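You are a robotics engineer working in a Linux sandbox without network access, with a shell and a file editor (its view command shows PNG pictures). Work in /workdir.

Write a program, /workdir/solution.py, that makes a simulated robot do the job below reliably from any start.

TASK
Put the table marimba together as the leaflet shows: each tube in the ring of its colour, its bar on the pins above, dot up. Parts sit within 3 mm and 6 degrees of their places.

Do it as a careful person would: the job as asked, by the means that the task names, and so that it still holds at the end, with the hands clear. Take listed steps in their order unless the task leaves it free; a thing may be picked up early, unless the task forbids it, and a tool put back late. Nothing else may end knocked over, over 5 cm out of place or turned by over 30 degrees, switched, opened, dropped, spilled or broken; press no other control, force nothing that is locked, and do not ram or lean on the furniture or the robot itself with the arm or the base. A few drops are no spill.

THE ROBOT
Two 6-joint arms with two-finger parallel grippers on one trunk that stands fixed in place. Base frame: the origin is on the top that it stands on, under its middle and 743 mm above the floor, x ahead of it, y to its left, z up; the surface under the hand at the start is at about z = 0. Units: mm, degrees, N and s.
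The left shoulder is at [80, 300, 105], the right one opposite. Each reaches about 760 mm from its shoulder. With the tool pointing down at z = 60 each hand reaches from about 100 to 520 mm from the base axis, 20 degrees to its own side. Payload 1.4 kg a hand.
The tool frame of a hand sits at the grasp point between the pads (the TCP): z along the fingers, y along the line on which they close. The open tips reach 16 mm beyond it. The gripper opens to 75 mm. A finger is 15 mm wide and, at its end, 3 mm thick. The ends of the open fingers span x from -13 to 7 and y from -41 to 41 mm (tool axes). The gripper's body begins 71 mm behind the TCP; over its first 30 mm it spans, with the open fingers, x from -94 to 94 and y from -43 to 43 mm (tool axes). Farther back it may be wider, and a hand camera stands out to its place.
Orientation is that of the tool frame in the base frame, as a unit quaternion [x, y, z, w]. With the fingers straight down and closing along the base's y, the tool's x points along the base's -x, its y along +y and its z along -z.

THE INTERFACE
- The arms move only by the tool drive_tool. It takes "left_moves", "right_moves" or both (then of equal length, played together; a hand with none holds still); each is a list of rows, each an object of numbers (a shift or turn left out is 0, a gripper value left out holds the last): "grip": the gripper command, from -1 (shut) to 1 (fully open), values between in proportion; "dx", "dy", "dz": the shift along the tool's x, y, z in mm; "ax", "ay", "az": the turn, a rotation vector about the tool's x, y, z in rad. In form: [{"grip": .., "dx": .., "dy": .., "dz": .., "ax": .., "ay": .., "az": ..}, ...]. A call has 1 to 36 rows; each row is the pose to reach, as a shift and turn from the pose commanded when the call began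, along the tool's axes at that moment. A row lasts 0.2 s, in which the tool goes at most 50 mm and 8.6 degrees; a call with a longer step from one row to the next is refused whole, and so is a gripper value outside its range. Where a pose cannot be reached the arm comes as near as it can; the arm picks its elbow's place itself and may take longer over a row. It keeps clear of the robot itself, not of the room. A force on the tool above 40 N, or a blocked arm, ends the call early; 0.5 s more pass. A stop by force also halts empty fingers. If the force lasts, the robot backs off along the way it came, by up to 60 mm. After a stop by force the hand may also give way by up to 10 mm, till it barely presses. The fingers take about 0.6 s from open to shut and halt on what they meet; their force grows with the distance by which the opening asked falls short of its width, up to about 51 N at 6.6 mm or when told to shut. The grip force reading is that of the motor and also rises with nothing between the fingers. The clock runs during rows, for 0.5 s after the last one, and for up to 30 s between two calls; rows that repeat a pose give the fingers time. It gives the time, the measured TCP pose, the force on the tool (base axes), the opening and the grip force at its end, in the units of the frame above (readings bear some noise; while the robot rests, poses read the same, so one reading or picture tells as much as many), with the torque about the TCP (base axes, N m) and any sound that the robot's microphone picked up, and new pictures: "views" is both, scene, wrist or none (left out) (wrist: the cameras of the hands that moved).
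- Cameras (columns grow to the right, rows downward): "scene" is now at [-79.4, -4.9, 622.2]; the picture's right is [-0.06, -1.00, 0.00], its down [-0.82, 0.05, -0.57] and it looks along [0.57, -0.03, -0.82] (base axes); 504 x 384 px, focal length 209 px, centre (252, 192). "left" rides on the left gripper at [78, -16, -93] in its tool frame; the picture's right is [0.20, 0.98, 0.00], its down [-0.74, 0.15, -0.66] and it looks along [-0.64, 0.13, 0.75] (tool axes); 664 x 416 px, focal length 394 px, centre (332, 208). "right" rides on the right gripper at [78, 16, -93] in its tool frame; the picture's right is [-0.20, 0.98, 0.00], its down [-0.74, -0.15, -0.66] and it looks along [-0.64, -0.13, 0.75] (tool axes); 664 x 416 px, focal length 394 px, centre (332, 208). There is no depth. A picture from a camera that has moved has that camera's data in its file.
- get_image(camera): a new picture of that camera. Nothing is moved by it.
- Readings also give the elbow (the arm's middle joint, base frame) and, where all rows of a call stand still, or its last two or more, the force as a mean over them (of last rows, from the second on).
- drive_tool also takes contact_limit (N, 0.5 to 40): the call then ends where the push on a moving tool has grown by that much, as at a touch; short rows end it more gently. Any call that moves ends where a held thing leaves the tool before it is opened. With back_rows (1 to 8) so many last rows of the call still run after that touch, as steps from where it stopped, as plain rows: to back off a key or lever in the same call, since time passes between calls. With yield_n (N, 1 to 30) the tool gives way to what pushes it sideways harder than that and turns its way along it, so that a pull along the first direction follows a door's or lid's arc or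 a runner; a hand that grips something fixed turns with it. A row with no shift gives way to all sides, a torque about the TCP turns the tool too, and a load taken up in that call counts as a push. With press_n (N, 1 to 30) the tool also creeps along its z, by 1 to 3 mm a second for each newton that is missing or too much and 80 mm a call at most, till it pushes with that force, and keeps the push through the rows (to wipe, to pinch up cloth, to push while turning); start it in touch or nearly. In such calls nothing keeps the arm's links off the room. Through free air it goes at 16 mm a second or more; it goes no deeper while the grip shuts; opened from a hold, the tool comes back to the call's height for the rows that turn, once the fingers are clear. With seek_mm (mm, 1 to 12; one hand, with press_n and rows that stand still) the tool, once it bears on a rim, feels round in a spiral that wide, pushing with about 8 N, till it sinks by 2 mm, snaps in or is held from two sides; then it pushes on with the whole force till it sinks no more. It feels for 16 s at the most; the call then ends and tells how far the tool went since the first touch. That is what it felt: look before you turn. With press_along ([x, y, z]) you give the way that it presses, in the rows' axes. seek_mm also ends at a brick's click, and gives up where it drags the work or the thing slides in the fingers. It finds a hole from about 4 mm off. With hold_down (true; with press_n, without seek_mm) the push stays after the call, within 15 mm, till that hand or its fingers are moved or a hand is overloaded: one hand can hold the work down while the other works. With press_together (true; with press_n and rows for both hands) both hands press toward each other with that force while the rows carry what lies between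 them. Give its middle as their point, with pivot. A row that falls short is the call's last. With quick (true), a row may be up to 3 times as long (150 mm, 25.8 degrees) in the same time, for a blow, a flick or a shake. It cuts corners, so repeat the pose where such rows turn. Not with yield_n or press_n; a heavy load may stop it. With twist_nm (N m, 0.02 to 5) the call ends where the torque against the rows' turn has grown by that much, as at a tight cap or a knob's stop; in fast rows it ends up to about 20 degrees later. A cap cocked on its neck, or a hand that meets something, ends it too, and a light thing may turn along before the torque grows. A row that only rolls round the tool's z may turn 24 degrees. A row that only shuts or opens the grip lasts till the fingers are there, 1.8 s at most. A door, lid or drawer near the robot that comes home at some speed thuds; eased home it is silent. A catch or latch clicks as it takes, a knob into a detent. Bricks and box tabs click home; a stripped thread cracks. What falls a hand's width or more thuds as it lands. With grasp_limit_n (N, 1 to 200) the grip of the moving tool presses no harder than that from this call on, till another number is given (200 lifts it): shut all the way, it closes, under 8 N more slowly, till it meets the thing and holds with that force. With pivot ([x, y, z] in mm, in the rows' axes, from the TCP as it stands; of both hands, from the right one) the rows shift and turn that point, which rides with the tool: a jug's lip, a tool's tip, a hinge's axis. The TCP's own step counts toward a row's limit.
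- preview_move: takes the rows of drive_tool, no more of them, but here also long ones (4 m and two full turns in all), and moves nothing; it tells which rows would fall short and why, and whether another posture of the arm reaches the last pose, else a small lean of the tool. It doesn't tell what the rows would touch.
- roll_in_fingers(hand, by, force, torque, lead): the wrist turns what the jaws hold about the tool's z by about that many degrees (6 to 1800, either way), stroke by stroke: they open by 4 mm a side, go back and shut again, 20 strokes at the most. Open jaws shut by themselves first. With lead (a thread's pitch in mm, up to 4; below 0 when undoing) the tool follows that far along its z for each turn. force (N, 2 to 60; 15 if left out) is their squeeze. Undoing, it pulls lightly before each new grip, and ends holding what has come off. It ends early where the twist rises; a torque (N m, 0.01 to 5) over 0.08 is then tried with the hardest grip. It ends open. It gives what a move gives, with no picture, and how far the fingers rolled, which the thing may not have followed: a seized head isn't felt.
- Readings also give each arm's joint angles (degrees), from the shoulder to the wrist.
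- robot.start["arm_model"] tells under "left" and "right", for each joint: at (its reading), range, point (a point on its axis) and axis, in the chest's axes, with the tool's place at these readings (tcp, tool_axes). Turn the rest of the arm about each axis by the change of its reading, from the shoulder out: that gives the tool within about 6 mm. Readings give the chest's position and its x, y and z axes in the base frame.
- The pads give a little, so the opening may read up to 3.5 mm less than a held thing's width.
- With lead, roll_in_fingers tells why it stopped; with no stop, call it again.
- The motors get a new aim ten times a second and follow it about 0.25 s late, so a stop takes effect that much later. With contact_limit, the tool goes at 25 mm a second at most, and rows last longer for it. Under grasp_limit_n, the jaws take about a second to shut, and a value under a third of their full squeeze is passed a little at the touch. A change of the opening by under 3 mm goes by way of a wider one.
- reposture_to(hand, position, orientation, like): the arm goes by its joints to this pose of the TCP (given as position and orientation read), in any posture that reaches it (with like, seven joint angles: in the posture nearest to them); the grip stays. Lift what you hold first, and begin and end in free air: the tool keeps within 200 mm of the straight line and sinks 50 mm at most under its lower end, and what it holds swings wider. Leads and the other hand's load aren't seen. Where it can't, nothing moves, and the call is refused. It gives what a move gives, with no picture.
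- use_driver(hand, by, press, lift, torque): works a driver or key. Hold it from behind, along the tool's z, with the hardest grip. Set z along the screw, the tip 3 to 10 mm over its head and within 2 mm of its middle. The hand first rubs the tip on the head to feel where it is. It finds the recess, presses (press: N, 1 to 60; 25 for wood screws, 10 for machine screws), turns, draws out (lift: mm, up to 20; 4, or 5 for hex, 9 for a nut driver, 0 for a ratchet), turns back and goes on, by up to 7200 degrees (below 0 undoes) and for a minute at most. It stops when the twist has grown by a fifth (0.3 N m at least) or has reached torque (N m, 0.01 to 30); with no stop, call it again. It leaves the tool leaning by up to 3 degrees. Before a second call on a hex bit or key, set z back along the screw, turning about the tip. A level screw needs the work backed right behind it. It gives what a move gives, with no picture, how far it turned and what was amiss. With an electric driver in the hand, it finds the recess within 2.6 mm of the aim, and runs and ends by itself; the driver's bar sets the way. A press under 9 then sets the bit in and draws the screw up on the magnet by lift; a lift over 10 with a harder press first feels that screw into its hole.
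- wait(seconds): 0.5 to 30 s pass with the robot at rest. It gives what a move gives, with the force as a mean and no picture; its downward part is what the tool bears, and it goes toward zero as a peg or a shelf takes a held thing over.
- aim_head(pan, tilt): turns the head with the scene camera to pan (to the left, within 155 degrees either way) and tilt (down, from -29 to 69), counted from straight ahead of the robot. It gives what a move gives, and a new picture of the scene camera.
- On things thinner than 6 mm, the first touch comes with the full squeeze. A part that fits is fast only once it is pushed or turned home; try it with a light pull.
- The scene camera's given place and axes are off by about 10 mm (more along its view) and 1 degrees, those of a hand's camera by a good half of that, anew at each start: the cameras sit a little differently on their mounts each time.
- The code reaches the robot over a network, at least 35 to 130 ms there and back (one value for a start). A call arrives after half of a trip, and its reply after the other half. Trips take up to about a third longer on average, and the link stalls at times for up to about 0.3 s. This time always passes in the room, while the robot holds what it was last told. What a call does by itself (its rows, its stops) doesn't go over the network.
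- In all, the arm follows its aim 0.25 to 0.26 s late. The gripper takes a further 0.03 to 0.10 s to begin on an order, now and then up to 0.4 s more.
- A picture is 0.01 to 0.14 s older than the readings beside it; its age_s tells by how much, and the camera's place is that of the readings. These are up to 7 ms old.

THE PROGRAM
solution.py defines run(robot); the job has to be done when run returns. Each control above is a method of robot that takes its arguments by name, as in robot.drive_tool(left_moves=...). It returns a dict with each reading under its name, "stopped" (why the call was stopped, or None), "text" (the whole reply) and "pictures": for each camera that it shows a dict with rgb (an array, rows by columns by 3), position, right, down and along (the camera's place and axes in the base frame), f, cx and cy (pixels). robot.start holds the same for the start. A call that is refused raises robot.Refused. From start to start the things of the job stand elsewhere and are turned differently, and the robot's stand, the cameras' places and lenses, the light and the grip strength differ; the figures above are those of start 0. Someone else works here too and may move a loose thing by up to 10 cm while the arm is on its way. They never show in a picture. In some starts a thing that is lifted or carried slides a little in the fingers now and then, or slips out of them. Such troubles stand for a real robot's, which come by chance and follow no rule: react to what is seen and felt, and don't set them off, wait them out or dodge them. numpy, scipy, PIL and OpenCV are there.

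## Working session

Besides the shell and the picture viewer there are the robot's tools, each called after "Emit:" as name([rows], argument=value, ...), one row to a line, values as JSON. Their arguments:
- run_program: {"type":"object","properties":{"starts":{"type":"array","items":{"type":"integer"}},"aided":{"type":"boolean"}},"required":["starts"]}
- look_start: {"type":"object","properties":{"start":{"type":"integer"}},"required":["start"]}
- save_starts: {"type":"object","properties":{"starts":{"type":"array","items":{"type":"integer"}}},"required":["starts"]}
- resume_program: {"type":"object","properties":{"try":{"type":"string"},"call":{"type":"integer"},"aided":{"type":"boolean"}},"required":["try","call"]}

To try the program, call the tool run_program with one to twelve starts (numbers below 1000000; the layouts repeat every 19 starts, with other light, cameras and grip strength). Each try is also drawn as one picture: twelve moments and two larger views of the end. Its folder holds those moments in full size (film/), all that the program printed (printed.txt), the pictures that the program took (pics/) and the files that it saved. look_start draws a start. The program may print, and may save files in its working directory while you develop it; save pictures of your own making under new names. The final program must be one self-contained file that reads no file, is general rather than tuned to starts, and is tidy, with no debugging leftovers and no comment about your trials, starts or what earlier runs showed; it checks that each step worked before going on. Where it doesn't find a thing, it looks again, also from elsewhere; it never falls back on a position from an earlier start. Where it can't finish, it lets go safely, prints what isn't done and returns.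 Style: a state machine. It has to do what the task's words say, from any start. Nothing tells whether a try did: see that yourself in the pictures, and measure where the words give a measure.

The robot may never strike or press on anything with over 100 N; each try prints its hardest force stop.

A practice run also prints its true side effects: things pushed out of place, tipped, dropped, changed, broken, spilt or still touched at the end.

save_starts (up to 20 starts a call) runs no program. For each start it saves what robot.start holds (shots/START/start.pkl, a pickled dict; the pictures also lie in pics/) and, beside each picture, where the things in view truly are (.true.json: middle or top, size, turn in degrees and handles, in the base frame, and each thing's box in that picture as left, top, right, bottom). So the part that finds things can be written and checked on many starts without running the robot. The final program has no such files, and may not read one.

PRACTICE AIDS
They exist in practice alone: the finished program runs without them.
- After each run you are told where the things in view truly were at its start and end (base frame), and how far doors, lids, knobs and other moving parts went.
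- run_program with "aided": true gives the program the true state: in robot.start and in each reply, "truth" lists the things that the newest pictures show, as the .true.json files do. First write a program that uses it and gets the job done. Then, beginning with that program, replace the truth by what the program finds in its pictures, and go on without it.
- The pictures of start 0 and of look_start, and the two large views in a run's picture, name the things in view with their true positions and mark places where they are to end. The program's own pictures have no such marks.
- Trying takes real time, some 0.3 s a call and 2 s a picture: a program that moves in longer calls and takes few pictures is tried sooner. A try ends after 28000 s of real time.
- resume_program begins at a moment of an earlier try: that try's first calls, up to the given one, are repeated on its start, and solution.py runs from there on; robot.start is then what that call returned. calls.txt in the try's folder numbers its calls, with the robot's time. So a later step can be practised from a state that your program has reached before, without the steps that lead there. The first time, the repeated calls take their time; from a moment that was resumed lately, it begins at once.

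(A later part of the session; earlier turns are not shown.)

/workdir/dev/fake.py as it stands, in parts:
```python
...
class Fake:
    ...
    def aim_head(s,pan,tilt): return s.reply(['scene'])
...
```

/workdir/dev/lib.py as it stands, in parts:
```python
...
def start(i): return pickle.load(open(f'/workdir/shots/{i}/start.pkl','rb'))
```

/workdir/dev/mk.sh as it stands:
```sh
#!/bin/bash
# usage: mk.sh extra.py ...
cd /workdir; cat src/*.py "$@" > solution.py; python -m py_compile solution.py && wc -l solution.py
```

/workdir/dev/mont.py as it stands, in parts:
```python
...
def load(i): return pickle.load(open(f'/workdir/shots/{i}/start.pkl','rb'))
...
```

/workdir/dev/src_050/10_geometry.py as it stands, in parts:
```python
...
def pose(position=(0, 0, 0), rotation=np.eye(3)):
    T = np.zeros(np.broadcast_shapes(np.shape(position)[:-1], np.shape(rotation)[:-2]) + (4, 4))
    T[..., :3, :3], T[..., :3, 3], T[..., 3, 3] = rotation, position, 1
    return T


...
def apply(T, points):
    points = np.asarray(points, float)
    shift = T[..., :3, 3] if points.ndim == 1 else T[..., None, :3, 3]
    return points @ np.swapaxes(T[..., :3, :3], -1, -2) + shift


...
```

View /workdir/view/a.png

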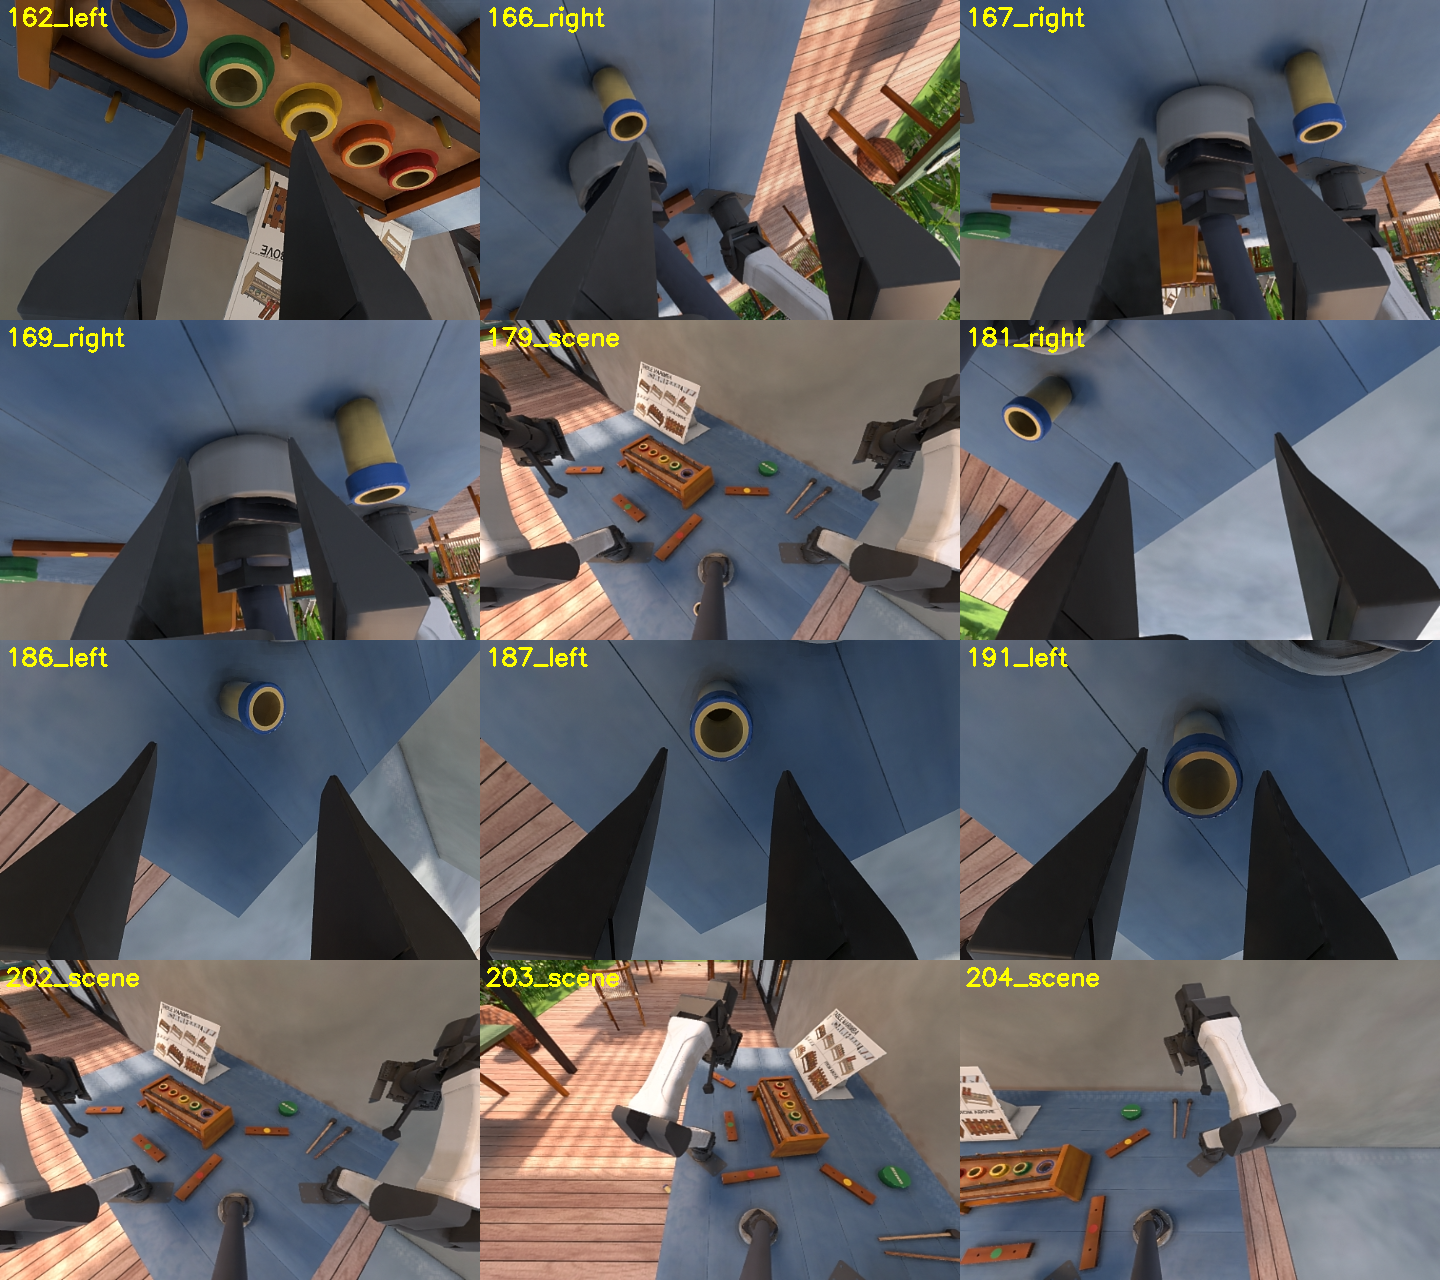

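```bash
cd /workdir; cat > solution.py <<'EOF'
def run(robot):
    print(robot.start["text"][:1500])
    r = robot.aim_head(pan=60, tilt=68)
    print(r["text"][:300], [t for t in r.get("truth", []) if "blue-coll" in t["name"]])
EOF
cat src/55_plan.py src/37_table.py
```

```text
# ---------------------------------------------------------------- planning

STAND_OFF, HOVER, DRAG_STEP = 70.0, 5.0, 20.0
GUARD_HEIGHT, GUARD_RADIUS, GUARD_GAP = 45.0, 50.0, 10.0
HANDLE = (END_IN + END_OUT) / 2
FOOTPRINT = np.array([(x * END_OUT, y * END_HALF, 12) for x in np.linspace(-1, 1, 12) for y in np.linspace(-1, 1, 7)])
LANDMARKS = np.array([(seat_x(i), side * rail_y(seat_x(i)), RAIL_Z) for i in range(5) for side in (-1, 0, 1)])
MAST = [cylinder(0, 0, 0, 70, 58)] + moved(pose(30 * X) @ turned(Y, -19), [cylinder(0, 0, 0, 620, 27)])
HEAD = [cylinder(-165, 0, 570, 720, 110)]


def arm_foot(arm, plate=14.0, radius=45.0):
    x, y, _ = arm.chain.foot
    return [cylinder(x, y, 0, 150, radius), box((x - 38, y - 102, 0), (x + 38, y + 102, plate))]


def arm_solids(arm, q=None):
    """Coarse solids around a whole arm, as it stands or in another posture."""
    centres, radii = arm_balls(arm, arm.q if q is None else q, 75.0)
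    large = np.r_[np.flatnonzero(radii > 21), 0, len(FINGER_BALLS), len(FINGER_BALLS) - 1, 2 * len(FINGER_BALLS) - 1]
    sizes = np.maximum(radii[large] + 10, 35)
    return arm_foot(arm) + [cylinder(x, y, z - r, z + r, r) for (x, y, z), r in zip(centres[large], sizes)]


def hand_balls(arm, opening, load=None):
    finger = FINGER_BALLS + [0, opening / 2, 0, 0]
    held = [] if load is None else [np.c_[apply(load.local, load.balls[:, :3]), load.balls[:, 3]]]
    return np.vstack([finger, finger * [1, -1, 1, 1], HAND_BALLS * [1, arm.chain.sign, 1, 1], *held])


def arm_balls(arm, q, opening, load=None):
    """Centres and radii of the balls that cover the arm and what it holds; those of the hand come first."""
    links = [arm.parent.local @ T for T in arm.chain.links(arm.true_angles(q))]
    groups = [(links[6], hand_balls(arm, opening, load))] + [(links[j], LINK_BALLS[j]) for j in (3, 2, 1)]
    return (np.concatenate([apply(T, balls[:, :3]) for T, balls in groups], axis=-2),
            np.concatenate([balls[:, 3] for _, balls in groups]))


def room_for(arm, q, obstacles, opening, load=None):
    """For each posture, the gaps to the nearest obstacle and to the table.

    The robot keeps its hands, where it reads them to be, well off its feet; that counts as an obstacle too.
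    """
    centres, radii = arm_balls(arm, q, opening, load)
    gaps = (clearance(centres, obstacles, 90.0) - radii).min(axis=-1)
    as_read = apply(arm.chain.tool(q), hand_balls(arm, opening, load)[:, :3])
    guard = arm_foot(arm, GUARD_HEIGHT, GUARD_RADIUS)
    feet = clearance(as_read, guard + moved(pose(-2 * arm.chain.foot[1] * Y), guard), 120.0) - radii[:-9] - GUARD_GAP
    hand, sizes = centres[..., :-6, :], radii[:-6]
    upper_arm = np.linalg.norm(hand[..., None, :] - centres[..., None, -3:-1, :], axis=-1) - sizes[:, None] - 48
    gaps = np.minimum(gaps, np.minimum(feet.min(axis=-1), upper_arm.min(axis=(-1, -2))))
    return gaps, (hand[..., 2] - sizes).min(axis=-1)


def tilt_of(tool):
    return angle_between(tool[..., :3, 2], -Z)


def stretch_costs(arm, tools, obstacles, opening, least_gap=4.0, most_askew=0.25):
    """How awkward each sequence of tool poses (along the first axis) is; infinite where it can't be done."""
    costs = np.full(tools.shape[1:-2], np.inf)
    index = np.flatnonzero((tilt_of(tools[0]) < 69) & (np.abs(tools[0, ..., 2, 1]) < most_askew))
    tools = tools.reshape(len(tools), -1, 4, 4)[:, index]
    q = arm.solve(tools)
    margin = arm.chain.margin(q).min(axis=0)
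    index, tools, q, margin = index[margin > 2], tools[:, margin > 2], q[:, margin > 2], margin[margin > 2]
    awkward = (tilt_of(tools[0]) / 27) ** 2 + 4 * np.clip(1 - margin / 10, 0, 1) ** 2
    if obstacles is not None and len(index):
        gap, height = (v.min(axis=0) for v in room_for(arm, q, obstacles, opening))
        crowding = 4 * np.clip(1 - gap / 25, 0, 1) ** 2 + ((q[0, :, 4] - 90) / 50) ** 2
        awkward += np.where((gap > least_gap) & (height > 0), crowding, np.inf)
    costs.flat[index] = awkward
    return costs


def travel_cost(a, b):
    return np.linalg.norm((a - b) * (1, 1, 1, 0.6, 0.4, 0.3), axis=-1)


def sway(arm, q):
    """Degrees by which the load would lean in each posture."""
    return angle_between((arm.tool(q) @ arm.load.local)[..., :3, 2], Z) if arm.load else np.zeros(q.shape[:-1])


def raised(arm, tool, key, rise):
    """The posture with the tool higher, tipped outward about a point (tool axes) if need be; NaN if there is none."""
    point = apply(tool, key) + rise * Z
    axis = unit(np.cross(point - arm.chain.foot, Z))
    q = arm.solve(pose(point) @ turned(axis, np.arange(0, 40, 2.0)) @ pose(rise * Z - point) @ tool)
    possible = arm.chain.margin(q) > 1.5
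    return q[possible.argmax()] if possible.any() else np.full(6, np.nan)


def sharpness(cameras, picture, points):
    """From 0 to 1, how well a hand's camera at each pose shows each point."""
    Q = apply(inverse(cameras), points)
    rays = cameras[..., None, :3, 3] - points
    distance = np.linalg.norm(rays, axis=-1)
    return (picture.open_at(picture.project(Q), 25) * (Q[..., 2] > 60) * np.clip((720 - distance) / 480, 0, 1)
            * np.clip((rays[..., 2] / distance - 0.42) / 0.3, 0, 1))


def trail(start, end, heading, steps):
    """The frame's poses while one end board is led along a straight line and the other trails."""
    poses = [start]
    for _ in range(steps):
        handle = apply(poses[-1], end * HANDLE * X) + DRAG_STEP * turn(Z, heading)[:, 0]
        axis = end * unit(handle - apply(poses[-1], -end * HANDLE * X))
        poses.append(flat_pose(*(handle - end * HANDLE * axis), np.degrees(np.arctan2(axis[1], axis[0]))))
    return np.array(poses)


class Table:
    """What the scene camera shows of the table top, as maps on a grid."""

    STEP = 10.0
    GRID = np.array([[(x, y, 0) for y in range(-100, 100)] for x in range(-30, 105)]) * STEP

    def __init__(self):
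        self.seen, self.bare, self.pale, self.wooden = np.zeros((4,) + self.GRID.shape[:2], bool)

    def read(self, picture, camera):
        colours = cv2.GaussianBlur(tints(picture.rgb), (0, 0), 0.6)
        Q = apply(inverse(camera), self.GRID)
        uv = picture.project(Q).astype(np.float32)
        seen = picture.open_at(uv) & (Q[..., 2] > 100)
        colours = cv2.remap(colours, uv, None, cv2.INTER_LINEAR)[seen]
        blue, bright = colours[:, 1] - colours[:, 0], colours[:, 2]
        self.seen |= seen
        self.bare[seen] = (blue > 0.14) & (colours[:, 1] > 0.02) & (bright > 3.9)
        self.pale[seen] = (blue < 0.14) & (blue > -0.45) & (bright > 4.4)
        self.wooden[seen] = blue < -0.25

    def at(self, values, points):
        index = np.round((points[..., :2] - self.GRID[0, 0, :2]) / self.STEP).astype(int)
        index = np.clip(index, 0, np.array(values.shape) - 1)
        return values[index[..., 0], index[..., 1]]

    def room(self, blocked):
        """Each cell's distance from the nearest blocked patch; single cells don't count."""
        patches = cv2.morphologyEx(blocked.astype(np.uint8), cv2.MORPH_OPEN, np.ones((2, 2), np.uint8))
        return cv2.distanceTransform(1 - patches, cv2.DIST_L2, 5) * self.STEP

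    def within(self, points):
        """The cells inside the convex hull of the points."""
        index = np.round((points[:, 1::-1] - self.GRID[0, 0, 1::-1]) / self.STEP).astype(np.int32)
        return cv2.fillConvexPoly(np.zeros(self.seen.shape, np.uint8), cv2.convexHull(index), 1) > 0

    def top(self, footholds):
        """The cells that count as table top: all between the footholds, and the bare patches that reach in there."""
        inner = self.within(footholds)
        _, patches = cv2.connectedComponents((self.room(~self.bare) > 25).astype(np.uint8))
        own = np.isin(patches, patches[inner & (patches > 0)])
        foreign = self.room(self.room(self.bare | ~self.seen) > 45) < 75
        return self.within(np.r_[self.GRID[own], footholds]) & ~foreign | inner

    def border(self, yaws, depths, length):
        """The stretch where bare table gives way to something pale: its pose (x into that) and seen length."""
        across, best = np.arange(-1100, 1101, self.STEP), (None, 0.0)
        grid = np.stack(np.meshgrid(depths, across, 0, indexing="ij"), -1)[:, :, 0]
        for yaw in yaws:
            bare, pale = ([self.at(values, apply(turned(Z, yaw), grid + side * d * X)) for d in (7, 25)]
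                          for values, side in ((self.bare, -1), (self.pale, 1)))
            behind = self.at(self.bare, apply(turned(Z, yaw), grid + 25 * X))
            step = (0.5 * (bare[0] & pale[0]) + 0.5 * (bare[1] & pale[1]) - behind).astype(np.float32)
            sums = cv2.blur(step, (int(length / self.STEP), 1), borderType=cv2.BORDER_CONSTANT) * length
            i = np.unravel_index(sums.argmax(), sums.shape)
            if sums[i] > best[1]:
                ties = across[sums[i[0]] > sums[i] - 12]
                best = (turned(Z, yaw) @ pose((depths[i[0]], ties.mean(), 0)), sums[i], np.ptp(ties))
        return best

    def fences(self):
        """Solids for the wall and for the leaflet that leans before it, or None if they don't show."""
        wall, length, *_ = self.border(np.arange(-90, 91, 3.0), np.arange(300, 1050, self.STEP), 1400)
        if length < 300:
            return None
        depth = -inverse(wall)[0, 3]
        leaflet, length, *doubt = self.border(yaw_of(wall) + np.arange(-20, 21, 2.0),
                                              np.arange(depth - 400, depth - 180, self.STEP), LEAFLET_WIDTH)
        if length < 80:
            return None
        half = (LEAFLET_WIDTH + doubt[0]) / 2 + 10
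        return (moved(wall, [box((-10, -3000, 0), (500, 3000, 1500))])
                + moved(leaflet @ turned(Y, 20), [box((-8, -half, -10), (130, half, 300))]))
```

Emit:
resume_program(try="050_start1005", call=163, aided=true)

```text
start 1005: the program ran to its end; ended at 486 s after 1 calls; force stops 0; side effects: mb tube blue on the floor; picture: runs/051_start1005/film.png
truly, at the start (base frame, mm): marimba frame middle [391.0, 192.0, 81.0], turned -127.0 degrees; red-collared tube middle [728.0, 461.0, 53.0], turned 108.0 degrees; red-dotted bar middle [117.0, 120.0, 8.0], turned 55.0 degrees; orange-collared tube middle [121.0, -121.0, 47.0], turned -32.0 degrees; orange-dotted bar middle [528.0, 370.0, 8.0], turned -129.0 degrees; yellow-collared tube middle [534.0, 508.0, 40.0], turned -49.0 degrees; yellow-dotted bar middle [315.0, -115.0, 8.0], turned 179.0 degrees; green-collared tube middle [342.0, 411.0, 35.0], turned 74.0 degrees; green-dotted bar middle [233.0, 322.0, 8.0], turned -40.0 degrees; blue-collared tube middle [-91.0, -60.0, 31.0], turned 111.0 degrees; blue-dotted bar middle [428.0, 563.0, 8.0], turned 2.0 degrees; beeswax tin lid middle [438.0, -212.0, 27.0], turned -135.0 degrees; beeswax tin middle [438.0, -212.0, 15.0], turned -135.0 degrees; marimba mallet middle [297.0, -326.0, 11.0], turned -131.0 degrees; marimba mallet middle [262.0, -361.0, 11.0], turned -140.0 degrees
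truly, at the end (base frame, mm): marimba frame middle [391.0, 192.0, 81.0], turned -127.0 degrees; red-collared tube middle [459.0, 281.0, 85.0], turned 94.0 degrees; red-dotted bar middle [117.0, 120.0, 8.0], turned 55.0 degrees; orange-collared tube middle [425.0, 237.0, 91.0], turned 5.0 degrees; orange-dotted bar middle [528.0, 370.0, 8.0], turned -129.0 degrees; yellow-collared tube middle [391.0, 192.0, 99.0], turned -103.0 degrees; yellow-dotted bar middle [315.0, -115.0, 8.0], turned 179.0 degrees; green-collared tube middle [357.0, 148.0, 103.0], turned 13.0 degrees; green-dotted bar middle [233.0, 322.0, 8.0], turned -40.0 degrees; blue-collared tube middle [-120.0, 524.0, -723.0], turned 172.0 degrees; blue-dotted bar middle [428.0, 563.0, 8.0], turned 2.0 degrees; marimba mallet middle [262.0, -361.0, 11.0], turned -140.0 degrees; marimba mallet middle [297.0, -326.0, 11.0], turned -131.0 degrees; beeswax tin lid middle [438.0, -212.0, 27.0], turned -135.0 degrees; beeswax tin middle [438.0, -212.0, 15.0], turned -135.0 degrees
time: 484.6
left_position: [-120.8, 201.2, 405.5]
left_orientation: [0.724, 0.466, -0.509, -0.008]
left_contact_force: [0.3, 0.3, -0.4]
left_moment: [-0.01, 0.04, 0.04]
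left_gripper_width: 0.2
left_gripper_force: 38.4
left_joint angles: [138.7, -29.6, 0.0, 72.9, 75.8, 81.8, 29.1]
left_elbow: [143.3, 373.5, 336.3]
right_position: [246.5, -388.5, 279.5]
right_orientation: [0.208, 0.917, -0.077, 0.333]
right_contact_force: [-0.2, -0.2, -0.1]
right_moment: [-0.01, 0.0, -0.03]
right_gripper_width: 74.5
right_gripper_force: 0.2
right_joint angles: [-25.1, -29.7, 0.0, 94.8, 75.0, 90.5, 0.3]
right_elbow: [-39.7, -253.2, 335.6]
left joints allow a turn about the tool's z of: [60.0, -90.0]
chest position: [0.1, -0.0, 104.9]
chest axes: [[1.0, 0.0, 0.0], [0.0, 1.0, 0.0], [0.0, 0.0, 1.0]]
head pan, tilt: [-0.1, 55.0]
heard: thud, thud, thud
stopped in row 20 (left hand): the held thing left the tool; the commanded pose is now the measured one
time: 486.4
left_position: [-121.3, 200.9, 405.2]
left_orientation: [0.724, 0.467, -0.508, -0.008]
left_contact_force: [0.9, -0.1, -1.1]
left_moment: [0.01, -0.02, 0.02]
left_gripper_width: 0.2
left_gripper_force: 38.5
left_joint angles: [138.8, -29.5, 0.0, 72.9, 75.8, 81.8, 29.2]
left_elbow: [144.9 [{'name': 'blue-collared tube', 'centre': [-120.0, 524.0, -723.0], 'size': [36.0, 36.0, 62.0], 'yaw': 172.0, 'tilt': 86, 'foot_top_z': [-750.0, -697.0]}]
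```

```bash
cd /workdir; dev/mk.sh; cmp solution.py dev/solution_050.py
```

```text
2482 solution.py
```

```bash
cd /workdir/dev; cat lib.py | head -30; cat ../src/40_chain.py; cat > q1.py <<'EOF'
from lib import *
import pickle
rows=[]
for d in sorted(glob.glob('/workdir/runs/04[678]_*')):
    try: start,log=pickle.load(open(d+'/log.pkl','rb'))
    except Exception as e: continue
    prev=start
    for n,(name,kw,r) in enumerate(log):
        if isinstance(r,str) or 'time' not in r: continue
        if name=='drive_tool':
            s='left' if 'left_moves' in kw else 'right'
            if 25<prev[s+'_gripper_width']<40 and prev[s+'_gripper_force']>10:
                T=pose(prev[s+'_position'],Rotation.from_quat(prev[s+'_orientation']).as_matrix())
                P=np.array([apply(T,[m['dx'],m['dy'],m['dz']]) for m in kw[s+'_moves']])
                L=np.linalg.norm(np.diff(P,axis=0),axis=1).sum()
                if L>150: rows.append((d[-8:],n,s,L,P[0,2],P[:,2].max(),P[-1,2],len(P)))
        prev=r
A=np.array([r[3:] for r in rows]); print(len(A))
for k,n in enumerate('L z0 zmax z1 rows'.split()): print(n,np.percentile(A[:,k],[5,25,50,75,90,97,100]).round())
print(np.percentile(A[:,2]-np.maximum(A[:,1],A[:,3]),[25,50,75,90,97,100]).round())
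for r in rows:
    if r[5]-max(r[4],r[6])>70: print(r[:3],np.round(r[3:]))
EOF
python q1.py
```

```text
import glob,pickle,json,sys,time,os
_src=''.join(open(f).read() for f in sorted(glob.glob('/workdir/src/*.py')))
if os.environ.get('OLD'): _src=open(glob.glob(f"/workdir/runs/{os.environ['OLD']}*")[0]+'/solution.py').read().split('import pickle as _pk')[0]
exec(compile(_src,'/workdir/dev/_all.py','exec'),globals()); open('/workdir/dev/_all.py','w').write(_src)
np.set_printoptions(linewidth=200,suppress=True,precision=2)
def draw(pic,model,T,im=None,s=2,col=(255,255,255)):
    if im is None: im=cv2.resize(pic.rgb[:,:,::-1],None,fx=s,fy=s,interpolation=cv2.INTER_CUBIC)
    Q=apply(T,model.points); uv=pic.project(Q)
    for u in uv[pic.open_at(uv)&(Q[:,2]>20)]: cv2.circle(im,tuple((((u+.5)*s-.5)*16).astype(int).tolist()),12,col,-1,16,4)
    return im
def sheet(ims,cols,name='a'):
    ims=list(ims); H=max(i.shape[0] for i in ims);W=max(i.shape[1] for i in ims)
    ims=[cv2.copyMakeBorder(i,0,H-i.shape[0],0,W-i.shape[1],0) for i in ims]
    while len(ims)%cols: ims.append(ims[0]*0)
    cv2.imwrite(f'/workdir/view/{name}.png',np.vstack([np.hstack(ims[j:j+cols]) for j in range(0,len(ims),cols)]))
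def label(im,t): cv2.putText(im,str(t),(3,14),0,0.5,(0,255,255),1,16); return im
def start(i): return pickle.load(open(f'/workdir/shots/{i}/start.pkl','rb'))


# ---------------------------------------------------------------- the arms

JOINTS = [0, 1, 3, 4, 5, 6]


class Chain:
    """An arm's kinematics. A posture is six joint angles; the methods take one or many."""

    def __init__(self, start, side):
        model = start["arm_model"][side]
        chest = np.array(start["chest position"])
        at, points = np.array(model["at"])[JOINTS], np.array(model["point"])[JOINTS] + chest
        tool = pose(model["tcp"] + chest, np.array(model["tool_axes"]).T)
        wrist = points[5] + tool[:3, 2] * ((points[4] - points[5]) @ tool[:3, 2])
        forearm = points[3] - points[2]
        self.sign = 1 if side == "left" else -1
        self.low, self.high = np.array(model["range"])[JOINTS].T
        self.foot = np.array([points[0, 0], points[0, 1], points[1, 2]])
        self.shoulder = np.linalg.norm((points[1] - points[0])[:2])
        self.lengths = np.linalg.norm([points[2] - points[1], forearm, wrist - points[3]], axis=1)
        self.bend = at[1] + at[2] - angle_between(forearm, Z)
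        self.tip = -apply(inverse(tool), wrist)
        self.axes = np.array([-self.sign * Z, Y, Y, Y, -self.sign * X, -self.sign * Z])

    def links(self, q):
        """The poses of the six links, each with its origin on its joint, and of the tool."""
        angles = np.asarray(q, float) + [0, 0, -self.bend, self.bend, -90, 0]
        shifts = [self.foot, self.shoulder * X, *(length * Z for length in self.lengths), 0 * Z]
        T, result = np.eye(4), []
        for j in range(6):
            T = T @ pose(shifts[j], turn(self.axes[j], angles[..., j]))
            result.append(T)
        return result + [T @ pose(self.tip)]

    def tool(self, q):
        return self.links(q)[6]

    def jacobian(self, q):
        """The tool's twist in base axes for a degree of each joint."""
        columns = [adjoint(T)[:, 3:] @ axis for T, axis in zip(self.links(q), self.axes)]
        return np.radians(np.array(columns).T)

    def solve(self, T):
        """The posture for a tool pose, elbow up; not a number where the arm is too short."""
        upper, fore, short = self.lengths
        wrist = apply(T, -self.tip) - self.foot
        heading = np.arctan2(wrist[..., 1], wrist[..., 0])
        R = turn(Z, -np.degrees(heading)) @ T[..., :3, :3]
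        pitch = np.arctan2(R[..., 0, 2], R[..., 2, 2]) % (2 * np.pi)
        lean = np.degrees(np.arcsin(np.clip(R[..., 1, 2], -1, 1)))
        R = turn(X, lean) @ turn(Y, -np.degrees(pitch)) @ R
        out = np.hypot(wrist[..., 0], wrist[..., 1]) - self.shoulder - short * np.sin(pitch)
        up = wrist[..., 2] - short * np.cos(pitch)
        cosine = (out ** 2 + up ** 2 - upper ** 2 - fore ** 2) / (2 * upper * fore)
        fold = np.arccos(np.where(np.abs(cosine) <= 1, cosine, np.nan))
        lift = np.degrees(np.arctan2(out, up) - np.arctan2(fore * np.sin(fold), upper + fore * np.cos(fold)))
        elbow = np.degrees(fold) + self.bend
        return np.stack([-self.sign * np.degrees(heading), lift, elbow, np.degrees(pitch) - lift - elbow,
                         90 + self.sign * lean, -self.sign * yaw_of(R)], axis=-1)

    def margin(self, q):
        """Degrees to the nearest joint limit, the stretched elbow counted as one."""
        room = np.minimum(q - self.low, self.high - q).min(axis=-1)
        return np.nan_to_num(np.minimum(room, (q[..., 2] - self.bend - 8) / 2), nan=-90.0)

    def posture(self, reply, side):
        """The joint readings, made finer with the tool's position, which has more digits."""
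        q = np.array(reply[side + "_joint angles"], float)[JOINTS]
        place = self.tool(q)[:3, 3]
        J = self.jacobian(q)
        J = J[:3] - skew(place) @ J[3:]
        return q + J.T @ np.linalg.solve(J @ J.T + 25 * np.eye(3), reply[side + "_position"] - place)
186
L [ 296.  400.  466.  576.  647.  771. 1091.]
z0 [ 50.  56.  83. 115. 139. 268. 392.]
zmax [206. 236. 261. 287. 308. 358. 458.]
z1 [ 48. 197. 205. 246. 266. 278. 395.]
rows [16. 19. 23. 27. 31. 36. 36.]
[ 20.  33.  58.  87. 144. 251.]
('_start70', 94, 'left') [500. 103. 339. 251.  21.]
('_start70', 175, 'right') [616.  67. 294. 203.  24.]
('_start71', 37, 'left') [581.  60. 214.  46.  24.]
('_start71', 219, 'right') [608.  53. 357. 192.  36.]
('_start71', 240, 'right') [534.  55. 273. 192.  21.]
('start201', 77, 'left') [799.  55. 292. 204.  36.]
('start201', 142, 'right') [553. 102. 360. 238.  21.]
('start201', 285, 'right') [411.  38. 275. 197.  24.]
('start202', 110, 'left') [748.  99. 333.  97.  28.]
('start202', 190, 'left') [622.  48. 330. 199.  25.]
('start202', 216, 'right') [540.  69. 204.  52.  24.]
('start202', 232, 'left') [506.  66. 280. 200.  26.]
('start203', 135, 'right') [636.  70. 299. 202.  24.]
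('start204', 48, 'left') [601.  57. 230.  40.  23.]
('start204', 193, 'right') [593.  52. 361. 197.  36.]
('start204', 217, 'right') [493.  50. 289. 193.  20.]
('start204', 261, 'right') [594.  53. 283. 196.  23.]
('start205', 30, 'left') [369. 130. 362. 275.  24.]
('start205', 232, 'right') [628.  54. 277. 203.  23.]
('start205', 256, 'right') [534.  63. 299. 198.  33.]
('start205', 298, 'right') [560.  88. 291. 212.  21.]
('_start72', 192, 'right') [518.  59. 273. 201.  20.]
('_start72', 217, 'right') [542.  58. 300. 197.  34.]
('_start73', 38, 'left') [396. 124. 204. 113.  21.]
('_start73', 58, 'right') [411.  56. 143.  43.  18.]
('_start74', 41, 'left') [1091.  136.  458.  207.   36.]
('_start74', 248, 'left') [587.  60. 279. 194.  22.]
('_start76', 54, 'left') [479.  59. 170.  42.  28.]
('_start77', 155, 'right') [517.  95. 307. 234.  20.]
('_start77', 229, 'left') [531.  58. 294. 197.  21.]
('_start77', 251, 'left') [432.  55. 275. 196.  28.]
```

```bash
cd /workdir/dev; ls ../runs/*/drops.pkl; cat e12.py; cat > q2.py <<'EOF'
from lib import *
import pickle
rows=[]
for d in sorted(glob.glob('/workdir/runs/0[234]*')):
    try: start,log=pickle.load(open(d+'/log.pkl','rb'))
    except Exception as e: continue
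    known={t['name']:t for t in start.get('truth',[])}
    for n,(name,kw,r) in enumerate(log):
        if isinstance(r,str) or 'time' not in r: continue
        if r['stopped'] and 'left the tool' in r['stopped']:
            s='left' if 'left_moves' in kw else 'right'
            # find grasp position
            m=n-1
            while m>0 and not (isinstance(log[m][2],dict) and log[m][2].get(s+'_gripper_width',0)>42): m-=1
            g=np.array(log[m][2][s+'_position'])
            kn={t['name']:t for t in start.get('truth',[])}
            for _,_,x in log[:m+1]:
                if isinstance(x,dict) and x['pictures']: kn.update({t['name']:t for t in x.get('truth',[])})
            c=[t for t in kn.values() if 'tube' in t['name'] or 'bar' in t['name']]
            if not c: continue
            t=min(c,key=lambda t:np.linalg.norm(np.array(t['centre'])[:2]-g[:2]))
            after=None
            for _,_,x in log[n+1:]:
                if isinstance(x,dict) and x['pictures'] and x['time']>r['time']+4:
                    after=next((u for u in x.get('truth',[]) if u['name']==t['name']),None)
                    if after: break
            p=np.array(r[s+'_position'])
            rows.append((t['name'].split()[-1],d[-14:].split('/')[-1],t['name'].split('-')[0],p.round(),after and np.array(after['centre']),after and after.get('tilt'),after and round(np.linalg.norm(np.array(after['centre'])[:2]-p[:2]))))
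for r in sorted(rows,key=lambda r:(r[0],r[3][2])): print(*r)
EOF
python q2.py
```

```text
../runs/023_start12/drops.pkl
../runs/023_start13/drops.pkl
../runs/028_start13/drops.pkl
../runs/028_start18/drops.pkl
../runs/028_start6/drops.pkl
../runs/028_start9/drops.pkl
../runs/039_start29/drops.pkl
../runs/039_start55/drops.pkl

def run(robot):
    rec=_Rec(robot); job=Job(rec); _instrument(job,rec); w=job.work; rng=np.random.default_rng(int(abs(robot.start['left_position'][0])*1000)+1)
    todo={p:rng.uniform(0.15,1.0) for p in w.parts if rng.random()<0.45}
    for arm in w.arms:
        def mk(arm,send):
            def s2(aims,opening=None,look=False,**o):
                if arm.load in todo and len(aims)>10 and opening is None:
                    k=int(todo.pop(arm.load)*len(aims)); aims=aims[:k+4]; rows=[]
                    for i,step in enumerate(inverse(arm.chain.tool(arm.aim))@arm.chain.tool(np.array(aims))):
                        rows.append(dict(zip(("dx","dy","dz","ax","ay","az"),np.r_[step[:3,3],Rotation.from_matrix(step[:3,:3]).as_rotvec()].tolist())))
                        if i>=min(k,len(aims)-1): rows[-1]['grip']=0.1
                    r=rec.drive_tool(**{arm.side+'_moves':rows}); arm.read(r); arm.aim=np.array(aims[-1]) if not r['stopped'] else arm.q.copy()
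                    send([arm.aim]*5,41); send([arm.aim]*5,0)
                    raise Trouble('FORCED '+arm.load.name)
                return send(aims,opening,look,**o)
            return s2
        arm.send=mk(arm,arm.send)
    try: job.run()
    except Exception:
        _say(_tb.format_exc()); _print(_tb.format_exc()[-900:])
    finally:
        open('trace.txt','w').write('\n'.join(_LINES)+'\n'); _pk.dump((robot.start,rec.log),open('log.pkl','wb'))Traceback (most recent call last):
  File "/workdir/dev/q2.py", line 24, in <module>
    if isinstance(x,dict) and x['pictures'] and x['time']>r['time']+4:
                                                ~^^^^^^^^
KeyError: 'time'
```

```bash
cd /workdir/dev; sed -i "s/x\['time'\]>r/x.get('time',0)>r/" q2.py; python q2.py
```

```text
bar 040_start63 red [ 273. -293.   49.] [ 287. -279.    8.] 0 20
bar 029_start16 orange [214. 224.  50.] [225. 230.   8.] 0 12
bar 029_start16 orange [206. 204.  68.] [187. 185.   8.] 0 27
bar 048_start72 blue [414. 386.  91.] [356. 464.   8.] 0 98
bar 048_start205 yellow [ 379. -377.  110.] [ 407. -345.    8.] 180 43
bar 040_start63 yellow [ 337. -358.  113.] [ 252. -392.    8.] 0 92
bar 049_start206 red [ 345. -277.  117.] [ 350. -282.    8.] 0 7
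bar 049_start29 yellow [ 316. -186.  118.] [ 324. -207.    8.] 0 22
bar 039_start29 orange [393. 400. 153.] [360. 490.   8.] 0 95
bar 022_start3 red [330. -65. 164.] [318. -72.   8.] 0 14
bar 029_start16 red [ 383. -139.  167.] [ 397. -223.    8.] 0 85
bar 048_start73 blue [402. 136. 188.] [380. 246.   8.] 0 112
bar 040_start60 blue [351. 351. 190.] [383. 477.   8.] 0 130
bar 048_start200 green [308. -59. 203.] [ 295. -115.    8.] 0 58
bar 048_start205 yellow [ 323. -163.  212.] [ 321. -294.   18.] 90 131
bar 048_start74 blue [470. 463. 214.] [448. 581.   8.] 0 120
bar 040_start63 blue [330. 224. 216.] [331. 312.   8.] 0 88
bar 022_start3 red [214. -45. 227.] [297. -80.   8.] 0 90
bar 049_start29 blue [506. 463. 232.] [464. 447.   8.] 0 45
bar 040_start68 green [ 345. -160.  313.] [ 389. -233.    8.] 180 85
tube 049_start21 blue [ 220. -399.   50.] [ 296. -481.   17.] 86 112
tube 039_start21 green [322. 291. 138.] [500. 299.  17.] 87 178
tube 032_start14 green [389. 272. 139.] [431. 327.  17.] 87 70
tube 020_start9 red [258. -96. 143.] [ 166. -114.   17.] 88 93
tube 039_start29 green [241. 288. 198.] [131. 235.  32.] 119 122
tube 032_start14 blue [ 293. -173.  220.] [ 162. -261.   17.] 86 158
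tube 049_start29 orange [446.  -1. 224.] [ 413. -101.   17.] 88 106
tube 032_start14 red [435. 204. 234.] [401. 159.  17.] 88 56
tube 040_start62 red [412. 348. 238.] [412. 274.  17.] 88 74
tube 020_start3 red [499. 334. 240.] [547. 358.  37.] 62 54
tube 027_start14 red [414. 190. 243.] [328. 267.  17.] 88 116
tube 020_start3 red [370. 327. 277.] [407. 390.  17.] 88 73
tube 039_start21 red [ 414. -209.  336.] [ 405. -226.   48.] 43 19
```

```bash
cd /workdir/dev; cat resume.json | head -c 400; echo; grep -l resume.json *.py; ls -d ../runs/049*; for d in ../runs/049*; do echo $d; tail -n 2 $d/printed.txt | cut -c1-200; done; cat ../src/35_detect.py
```

```text
{"log":"/workdir/runs/032_start14/log.pkl","seated":8,"near":[420,-120,100]}

../runs/049_start206
../runs/049_start207
../runs/049_start208
../runs/049_start21
../runs/049_start29
../runs/049_start55
../runs/049_start206
[469 1490s] seat: FORCED blue bar
[500 1566s] The marimba is put together.
../runs/049_start207
[752 3531s] seat: FORCED blue bar
[761 3575s] The marimba is put together.
../runs/049_start208
[356 922s] seat: FORCED blue bar
[389 1015s] The marimba is put together.
../runs/049_start21
[962 4866s] search: not found: yellow bar
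[963 4873s] Not in place: yellow bar, green bar, blue bar
../runs/049_start29
[373 1056s] seat: FORCED blue bar
[402 1138s] The marimba is put together.
../runs/049_start55
[524 1735s] choose: no hand can take the orange bar to its place
[524 1735s] Not in place: orange bar, yellow bar, green bar, blue bar


# ---------------------------------------------------------------- finding things anywhere in a picture

# A tint is (log red/green, log blue/green), which light and shade leave much as it is.
PAINT_TINTS = np.array([[1.03, -0.15], [0.68, -0.70], [0.20, -1.0], [-0.68, -0.43], [-0.48, 0.52]])
CREAM_TINT, BAMBOO_TINT, ROSEWOOD_TINT = np.array([[0.12, -0.35], [0.14, -0.45], [0.55, -0.48]])
NEAR_TABLE_TINT, FAR_TABLE_TINT = np.array([[-0.25, 0.28], [-0.19, 0.22]])


def tints(rgb):
    """The tint and, as a third value, the log of the brightness."""
    r, g, b = np.moveaxis(np.log(np.asarray(rgb, np.float32) + 8), -1, 0)
    return np.stack([r - g, b - g, (r + g + b) / 3], axis=-1)


def white_balance(shot, table_tint):
    """The gains for red, green and blue that give the table, the bluest large thing in a picture, its usual tint."""
    colours = tints(cv2.blur(np.asarray(shot["rgb"]), (5, 5))).reshape(-1, 3)
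    blueness = colours[:, 1] - colours[:, 0]
    red, blue = table_tint - np.median(colours[blueness >= np.percentile(blueness, 75), :2], axis=0)
    return np.exp(np.array([red, 0, blue]) - (red + blue) / 3)


def likeness(colours, tint, width):
    return np.exp(-0.5 * ((colours[..., :2] - tint) ** 2).sum(axis=-1) / width ** 2)


def woodiness(colours):
    return np.clip((colours[..., 0] - colours[..., 1] - 0.25) / 0.35, 0, 1) * (colours[..., 0] > 0.15)


def paints(colours):
    """How much each colour is like each of the five paints in hue, which glare leaves as it is."""
    hues = [np.degrees(np.arctan2(c[..., 1], c[..., 0])) for c in (colours[..., None, :], PAINT_TINTS)]
    strength = np.clip(np.hypot(colours[..., :1], colours[..., 1:2]) / np.hypot(*PAINT_TINTS.T) * 2.5 - 0.5, 0, 1)
    return strength * np.exp(-0.5 * (wrap(hues[0] - hues[1]) / (12, 12, 13, 22, 28)) ** 2)


def paint_at(picture, T, points):
    """The index of the paint that most of the points show, or None."""
    uv = picture.project(apply(T, points))
    u, v = np.round(uv[picture.open_at(uv)]).astype(int).T
    votes = paints(tints(picture.rgb[v, u])).sum(axis=0)
    return int(votes.argmax()) if votes.max() > 0.3 * len(u) > 0 else None


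class Overhead:
    """A picture redrawn as if seen from straight above, true to scale at one height."""

    def __init__(self, picture, camera, z, step=2.0):
        self.eye, self.step = camera[:3, 3], step
        reach = np.clip(1.9 * (self.eye[2] - z), 50, 850)
        span = np.arange(-reach, reach, step)
        x, y = np.meshgrid(self.eye[0] + span, self.eye[1] + span, indexing="ij")
        points = np.dstack([x, y, np.full_like(x, z)])
        Q = apply(inverse(camera), points)
        uv = picture.project(Q).astype(np.float32)
        seen = picture.open_at(uv) & (Q[..., 2] > 30) & (np.hypot(*np.meshgrid(span, span)) < reach)
        left, top, width, height = cv2.boundingRect(seen.astype(np.uint8))
        crop = np.s_[top:top + max(height, 2), left:left + max(width, 2)]
        self.points, self.seen = points[crop], seen[crop].astype(np.float32)
        self.colours = cv2.remap(tints(picture.rgb), uv[crop], None, cv2.INTER_LINEAR)

    def ring(self, inner, outer, values=None):
        """Around each place, the mean colour or value between two radii; zero where most is unseen."""
        values = self.colours if values is None else values[..., None].astype(np.float32)
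        span = self.step * np.arange(-int(outer / self.step) - 1, int(outer / self.step) + 2)
        radius = np.hypot(*np.meshgrid(span, span))
        kernel = np.clip(np.minimum(radius - inner, outer - radius) / self.step + 0.5, 0, 1)
        sums = cv2.filter2D(np.dstack([values * self.seen[..., None], self.seen]), -1, kernel / kernel.sum(),
                            borderType=cv2.BORDER_CONSTANT)
        return np.squeeze(sums[..., :-1] / np.maximum(sums[..., -1:], 0.1) * (sums[..., -1:] > 0.55))

    def cell(self, point):
        return tuple(np.round((point - self.points[0, 0])[:2] / self.step).astype(int))

    def at(self, values, xy):
        """The values at places on the plane; zero outside."""
        index = ((xy[..., :2] - self.points[0, 0, :2]) / self.step).astype(np.float32)
        flat = index.reshape(len(index), -1, 2)
        return cv2.remap(values.astype(np.float32), flat[..., 1], flat[..., 0], cv2.INTER_LINEAR).reshape(xy.shape[:-1])

    def peaks(self, score, least, most=8):
        """The places of the best local maxima."""
        size = int(20 / self.step) | 1
        score = score.astype(np.float32)
        i, j = np.nonzero((score >= cv2.dilate(score, np.ones((size, size), np.uint8))) & (score > least))
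        order = np.argsort(-score[i, j])[:most]
        return self.points[i[order], j[order]]

    def raised(self, point, z):
        """Where the ray through a place on the plane meets another height."""
        return self.eye + (point - self.eye) * (z - self.eye[2]) / (point[2] - self.eye[2])


def spot_tubes(picture, camera):
    """Guesses (colour index, pose) at standing tubes: a pale rim around a dark bore."""
    view = Overhead(picture, camera, np.mean(TUBE_LENGTHS))
    bore, rim = view.ring(-2, 9), view.ring(12, 14.5)
    score = np.clip(rim[..., 2] - bore[..., 2], 0, 1) * (bore[..., 2] > 0) * likeness(rim, CREAM_TINT, 0.3)
    for point in view.peaks(score, 0.25):
        for i, length in enumerate(TUBE_LENGTHS):
            T = pose(view.raised(point, length))
            if paint_at(picture, inverse(camera) @ T, collar_swatch(view.eye - T[:3, 3])) == i:
                yield i, T


def tube_probes(length):
    """Points in and around a tube that is seen from its x side, with weights for bamboo and for paint there."""
    across = ((-19, -0.5), (-11, 0.35), (0, 0.3), (11, 0.35), (19, -0.5))
    probes = [(0, y, z, weight / 6, 0) for z in np.linspace(4 - length, -20, 6) for y, weight in across]
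    probes += [(x, 0, -length - 9, -0.1, 0) for x in (-10, 10)] + [(0, y, -7, 0, -0.1) for y in (-23, 23)]
    probes += [(*point, -0.06, 0.1) for point in turn(Z, np.arange(-60, 61, 30.0)) @ (COLLAR_RADIUS, 0, -7)]
    return np.split(np.array(probes), [3], axis=1)


def spot_fallen_tubes(picture, camera, i, z):
    """Guesses at a tube that lies or leans at about that height: a strip of bamboo with its paint at one end.

    From each patch of bamboo, random steps of shrinking size improve the pixel, height, heading and slope.
    """
    def poses(states):
        rays = np.c_[(states[:, :2] - picture.centre) / picture.f, np.ones(len(states))] @ camera[:3, :3].T
        middles = camera[:3, 3] + rays * (states[:, 2:3] - camera[2, 3]) / np.minimum(rays[:, 2:], -0.2)
        axes = (turn(Z, states[:, 3]) @ turn(Y, states[:, 4]))[..., 0]
        sides = unit(np.cross(rays, axes))
        return pose(middles + axes * TUBE_LENGTHS[i] / 2, np.stack([np.cross(sides, axes), sides, axes], axis=-1))

    colours, rng = tints(cv2.GaussianBlur(picture.rgb, (0, 0), 1.0)), np.random.default_rng(0)
    bamboo = likeness(colours, BAMBOO_TINT, 0.16)
    maps = np.dstack([bamboo, paints(colours)[..., i] * (1 - bamboo)]) - 0.4
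    maps = (maps * (picture.blind == 0)[..., None]).astype(np.float32)
    points, weights = tube_probes(TUBE_LENGTHS[i])
    patches = cv2.GaussianBlur(maps[..., 0], (0, 0), 9)
    v, u = np.nonzero((patches >= cv2.dilate(patches, np.ones((41, 41), np.uint8))) & (patches > 0.1))
    for k in np.argsort(-patches[v, u])[:7]:
        states = np.array([(u[k], v[k], z, yaw, slope) for yaw in range(0, 360, 45) for slope in (-25, 0, 25)], float)
        for size in 0.72 ** np.arange(9):
            trials = states[:, None] + size * rng.normal(size=(len(states), 50, 5)) * (20, 20, 7, 20, 3)
            trials[:, 0] = states
            uv = picture.project(apply(inverse(camera) @ poses(trials.reshape(-1, 5)), points)).astype(np.float32)
            scores = (cv2.remap(maps, uv, None, cv2.INTER_LINEAR) * weights).sum(axis=(1, 2)).reshape(len(states), -1)
            states, scores = trials[np.arange(len(states)), scores.argmax(axis=1)], scores.max(axis=1)
        yield from poses(states[(scores > 0.55) & (scores >= np.sort(scores)[-8])])


def spot_bars(picture, camera, z=BAR_THICK):
    """Guesses (colour index, pose) at bars that lie dot up: a disc of paint on a strip of wood."""
    view = Overhead(picture, camera, z)
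    wood = woodiness(view.colours) * view.seen
    dot, around = view.ring(-2, 9), view.ring(14, 16.5)
    squares = (view.colours ** 2).sum(axis=-1)
    mottled = view.ring(-2, 9, squares) + view.ring(14, 16.5, squares) - (dot ** 2 + around ** 2).sum(axis=-1)
    contrast = ((dot - around) ** 2).sum(axis=-1)
    score = contrast / (contrast + np.abs(mottled) + 0.03) * view.ring(14, 16.5, wood) ** 2 * paints(dot).max(axis=-1)
    strip = np.array([(x, y, 0) for x in np.arange(-72, 73, 6.0) for y in (-27, -21, -15, -9, 9, 15, 21, 27)])
    for point in view.peaks(score * likeness(around, ROSEWOOD_TINT, 0.4), 0.15, 10):
        trials = flat_pose(*point, np.arange(0, 180, 2.0))
        agreement = view.at(wood - view.seen / 2, apply(trials, strip)) @ np.sign(BAR_HALF - np.abs(strip[:, 1]))
        T = trials[agreement.argmax()]
        yield paint_at(picture, inverse(camera) @ T, DOT_SWATCH), T


def spot_frame(picture, camera, covered):
    """Guesses at the frame's pose: the row of coloured rings, or dots at the covered seats, on wood."""
    view, upper = (Overhead(picture, camera, z, 3.0) for z in (SHELF_Z, RAIL_Z + BAR_THICK))
    marks = []
    for i, tint in enumerate(PAINT_TINTS):
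        plane, inner, outer = (upper, -3, DOT_RADIUS) if i in covered else (view, RING_IN, RING_OUT)
        paint = likeness(plane.colours, tint, 0.25)
        mark = np.clip(plane.ring(inner, outer, paint) - plane.ring(outer + 3, outer + 9, paint), 0, 0.4)
        marks.append(plane.at(cv2.dilate(mark, np.ones((3, 3), np.uint8)), view.points))
    wood = view.ring(-3, 45, woodiness(view.colours))
    marks = [((np.sqrt(mark) + 0.15) * wood).astype(np.float32) for mark in marks]
    best, best_yaw = np.zeros_like(wood), np.zeros_like(wood)
    for yaw in np.arange(0, 360, 3.0):
        shift = -turn(Z, yaw)[1::-1, 0] / view.step
        score = sum(cv2.warpAffine(mark, np.c_[np.eye(2), seat_x(i) * shift], mark.shape[::-1], flags=cv2.INTER_NEAREST)
                    for i, mark in enumerate(marks))
        best_yaw[score > best] = yaw
        best = np.maximum(best, score)
    for point in view.peaks(best, 1.0, 3):
        yield flat_pose(point[0], point[1], 0, best_yaw[view.cell(point)])


def spot_strips(picture, camera, z, length, width):
    """Poses on the table, x along the strip, at which something of that size stands out from the table's blue."""
    view = Overhead(picture, camera, z, 3.0)
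    wood = (np.clip(view.colours @ (2.5, -2.5, 0) - 0.7, -0.5, 0.5) * view.seen).astype(np.float32)
    span = view.step * np.arange(-int(length / 6) - 6, int(length / 6) + 7)
    grid = np.dstack(np.meshgrid(span, span, indexing="ij"))
    yaws, scores = np.arange(0, 180, 6.0), []
    for yaw in yaws:
        along, across = np.moveaxis(np.abs(grid @ turn(Z, yaw)[:2, :2]) - (length / 2, width / 2), -1, 0)
        inside, beside = (along < 0) & (across < 0), (along < 0) & (np.abs(across - 10) < 6)
        kernel = inside / inside.sum() - beside / beside.sum()
        scores.append(cv2.filter2D(wood, -1, kernel, borderType=cv2.BORDER_CONSTANT))
    best, best_yaw = np.max(scores, axis=0), yaws[np.argmax(scores, axis=0)]
    for point in view.peaks(best, 0.55, 6):
        yield flat_pose(point[0], point[1], 0, best_yaw[view.cell(point)])


def spot_holes(colours, blind, most=10):
    """The pixels of small dark spots that have wood all around them."""
    brightness, wood, score = colours[..., 2], woodiness(colours), 0
    for radius in (4, 6, 9, 13):
        rim = np.round(circle(0 * Z, radius, ANY, 12).points[:, :2]).astype(int)
        darkest, on_wood = (np.min([np.roll(v, shift, (0, 1)) for shift in rim], axis=0) for v in (brightness, wood))
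        score = np.maximum(score, (darkest - cv2.GaussianBlur(brightness, (0, 0), radius / 4)) * on_wood * ~blind)
    v, u = np.nonzero((score >= cv2.dilate(score, np.ones((15, 15), np.uint8))) & (score > 0.15))
    return np.c_[u, v][np.argsort(-score[v, u])[:most]]


def spot_undersides(picture, camera, length):
    """Guesses at the underside of a bar that lies or leans: two holes with nothing but plain wood between them."""
    colours = tints(cv2.GaussianBlur(picture.rgb, (0, 0), 1.0))
    for pair in itertools.combinations(spot_holes(colours, picture.blind > 0), 2):
        u, v = np.round(np.linspace(*pair, 26)[3:-3]).astype(int).T
        rays = np.c_[(np.array(pair) - picture.centre) / picture.f, np.ones(2)] @ camera[:3, :3].T
        if np.linalg.norm(np.diff(colours[v, u], axis=0), axis=1).max() > 0.22 or rays[:, 2].max() > -0.2:
            continue
        for slope in (-40.0, -20.0, 0.0, 20.0, 40.0):
            levels = np.arange(10, 260, 2.0)[:, None] + np.array([NODE, -NODE]) * length * np.sin(np.radians(slope))
            ends = camera[:3, 3] + rays * ((levels - camera[2, 3]) / rays[:, 2])[..., None]
            errors = np.abs(np.linalg.norm(ends[:, 1] - ends[:, 0], axis=1) - 2 * NODE * length)
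            a, b = ends[errors.argmin()]
            if errors.min() < 2:
                yield flat_pose(*(a + b) / 2, np.degrees(np.arctan2(*(b - a)[1::-1]))) @ turned(Y, slope)
```

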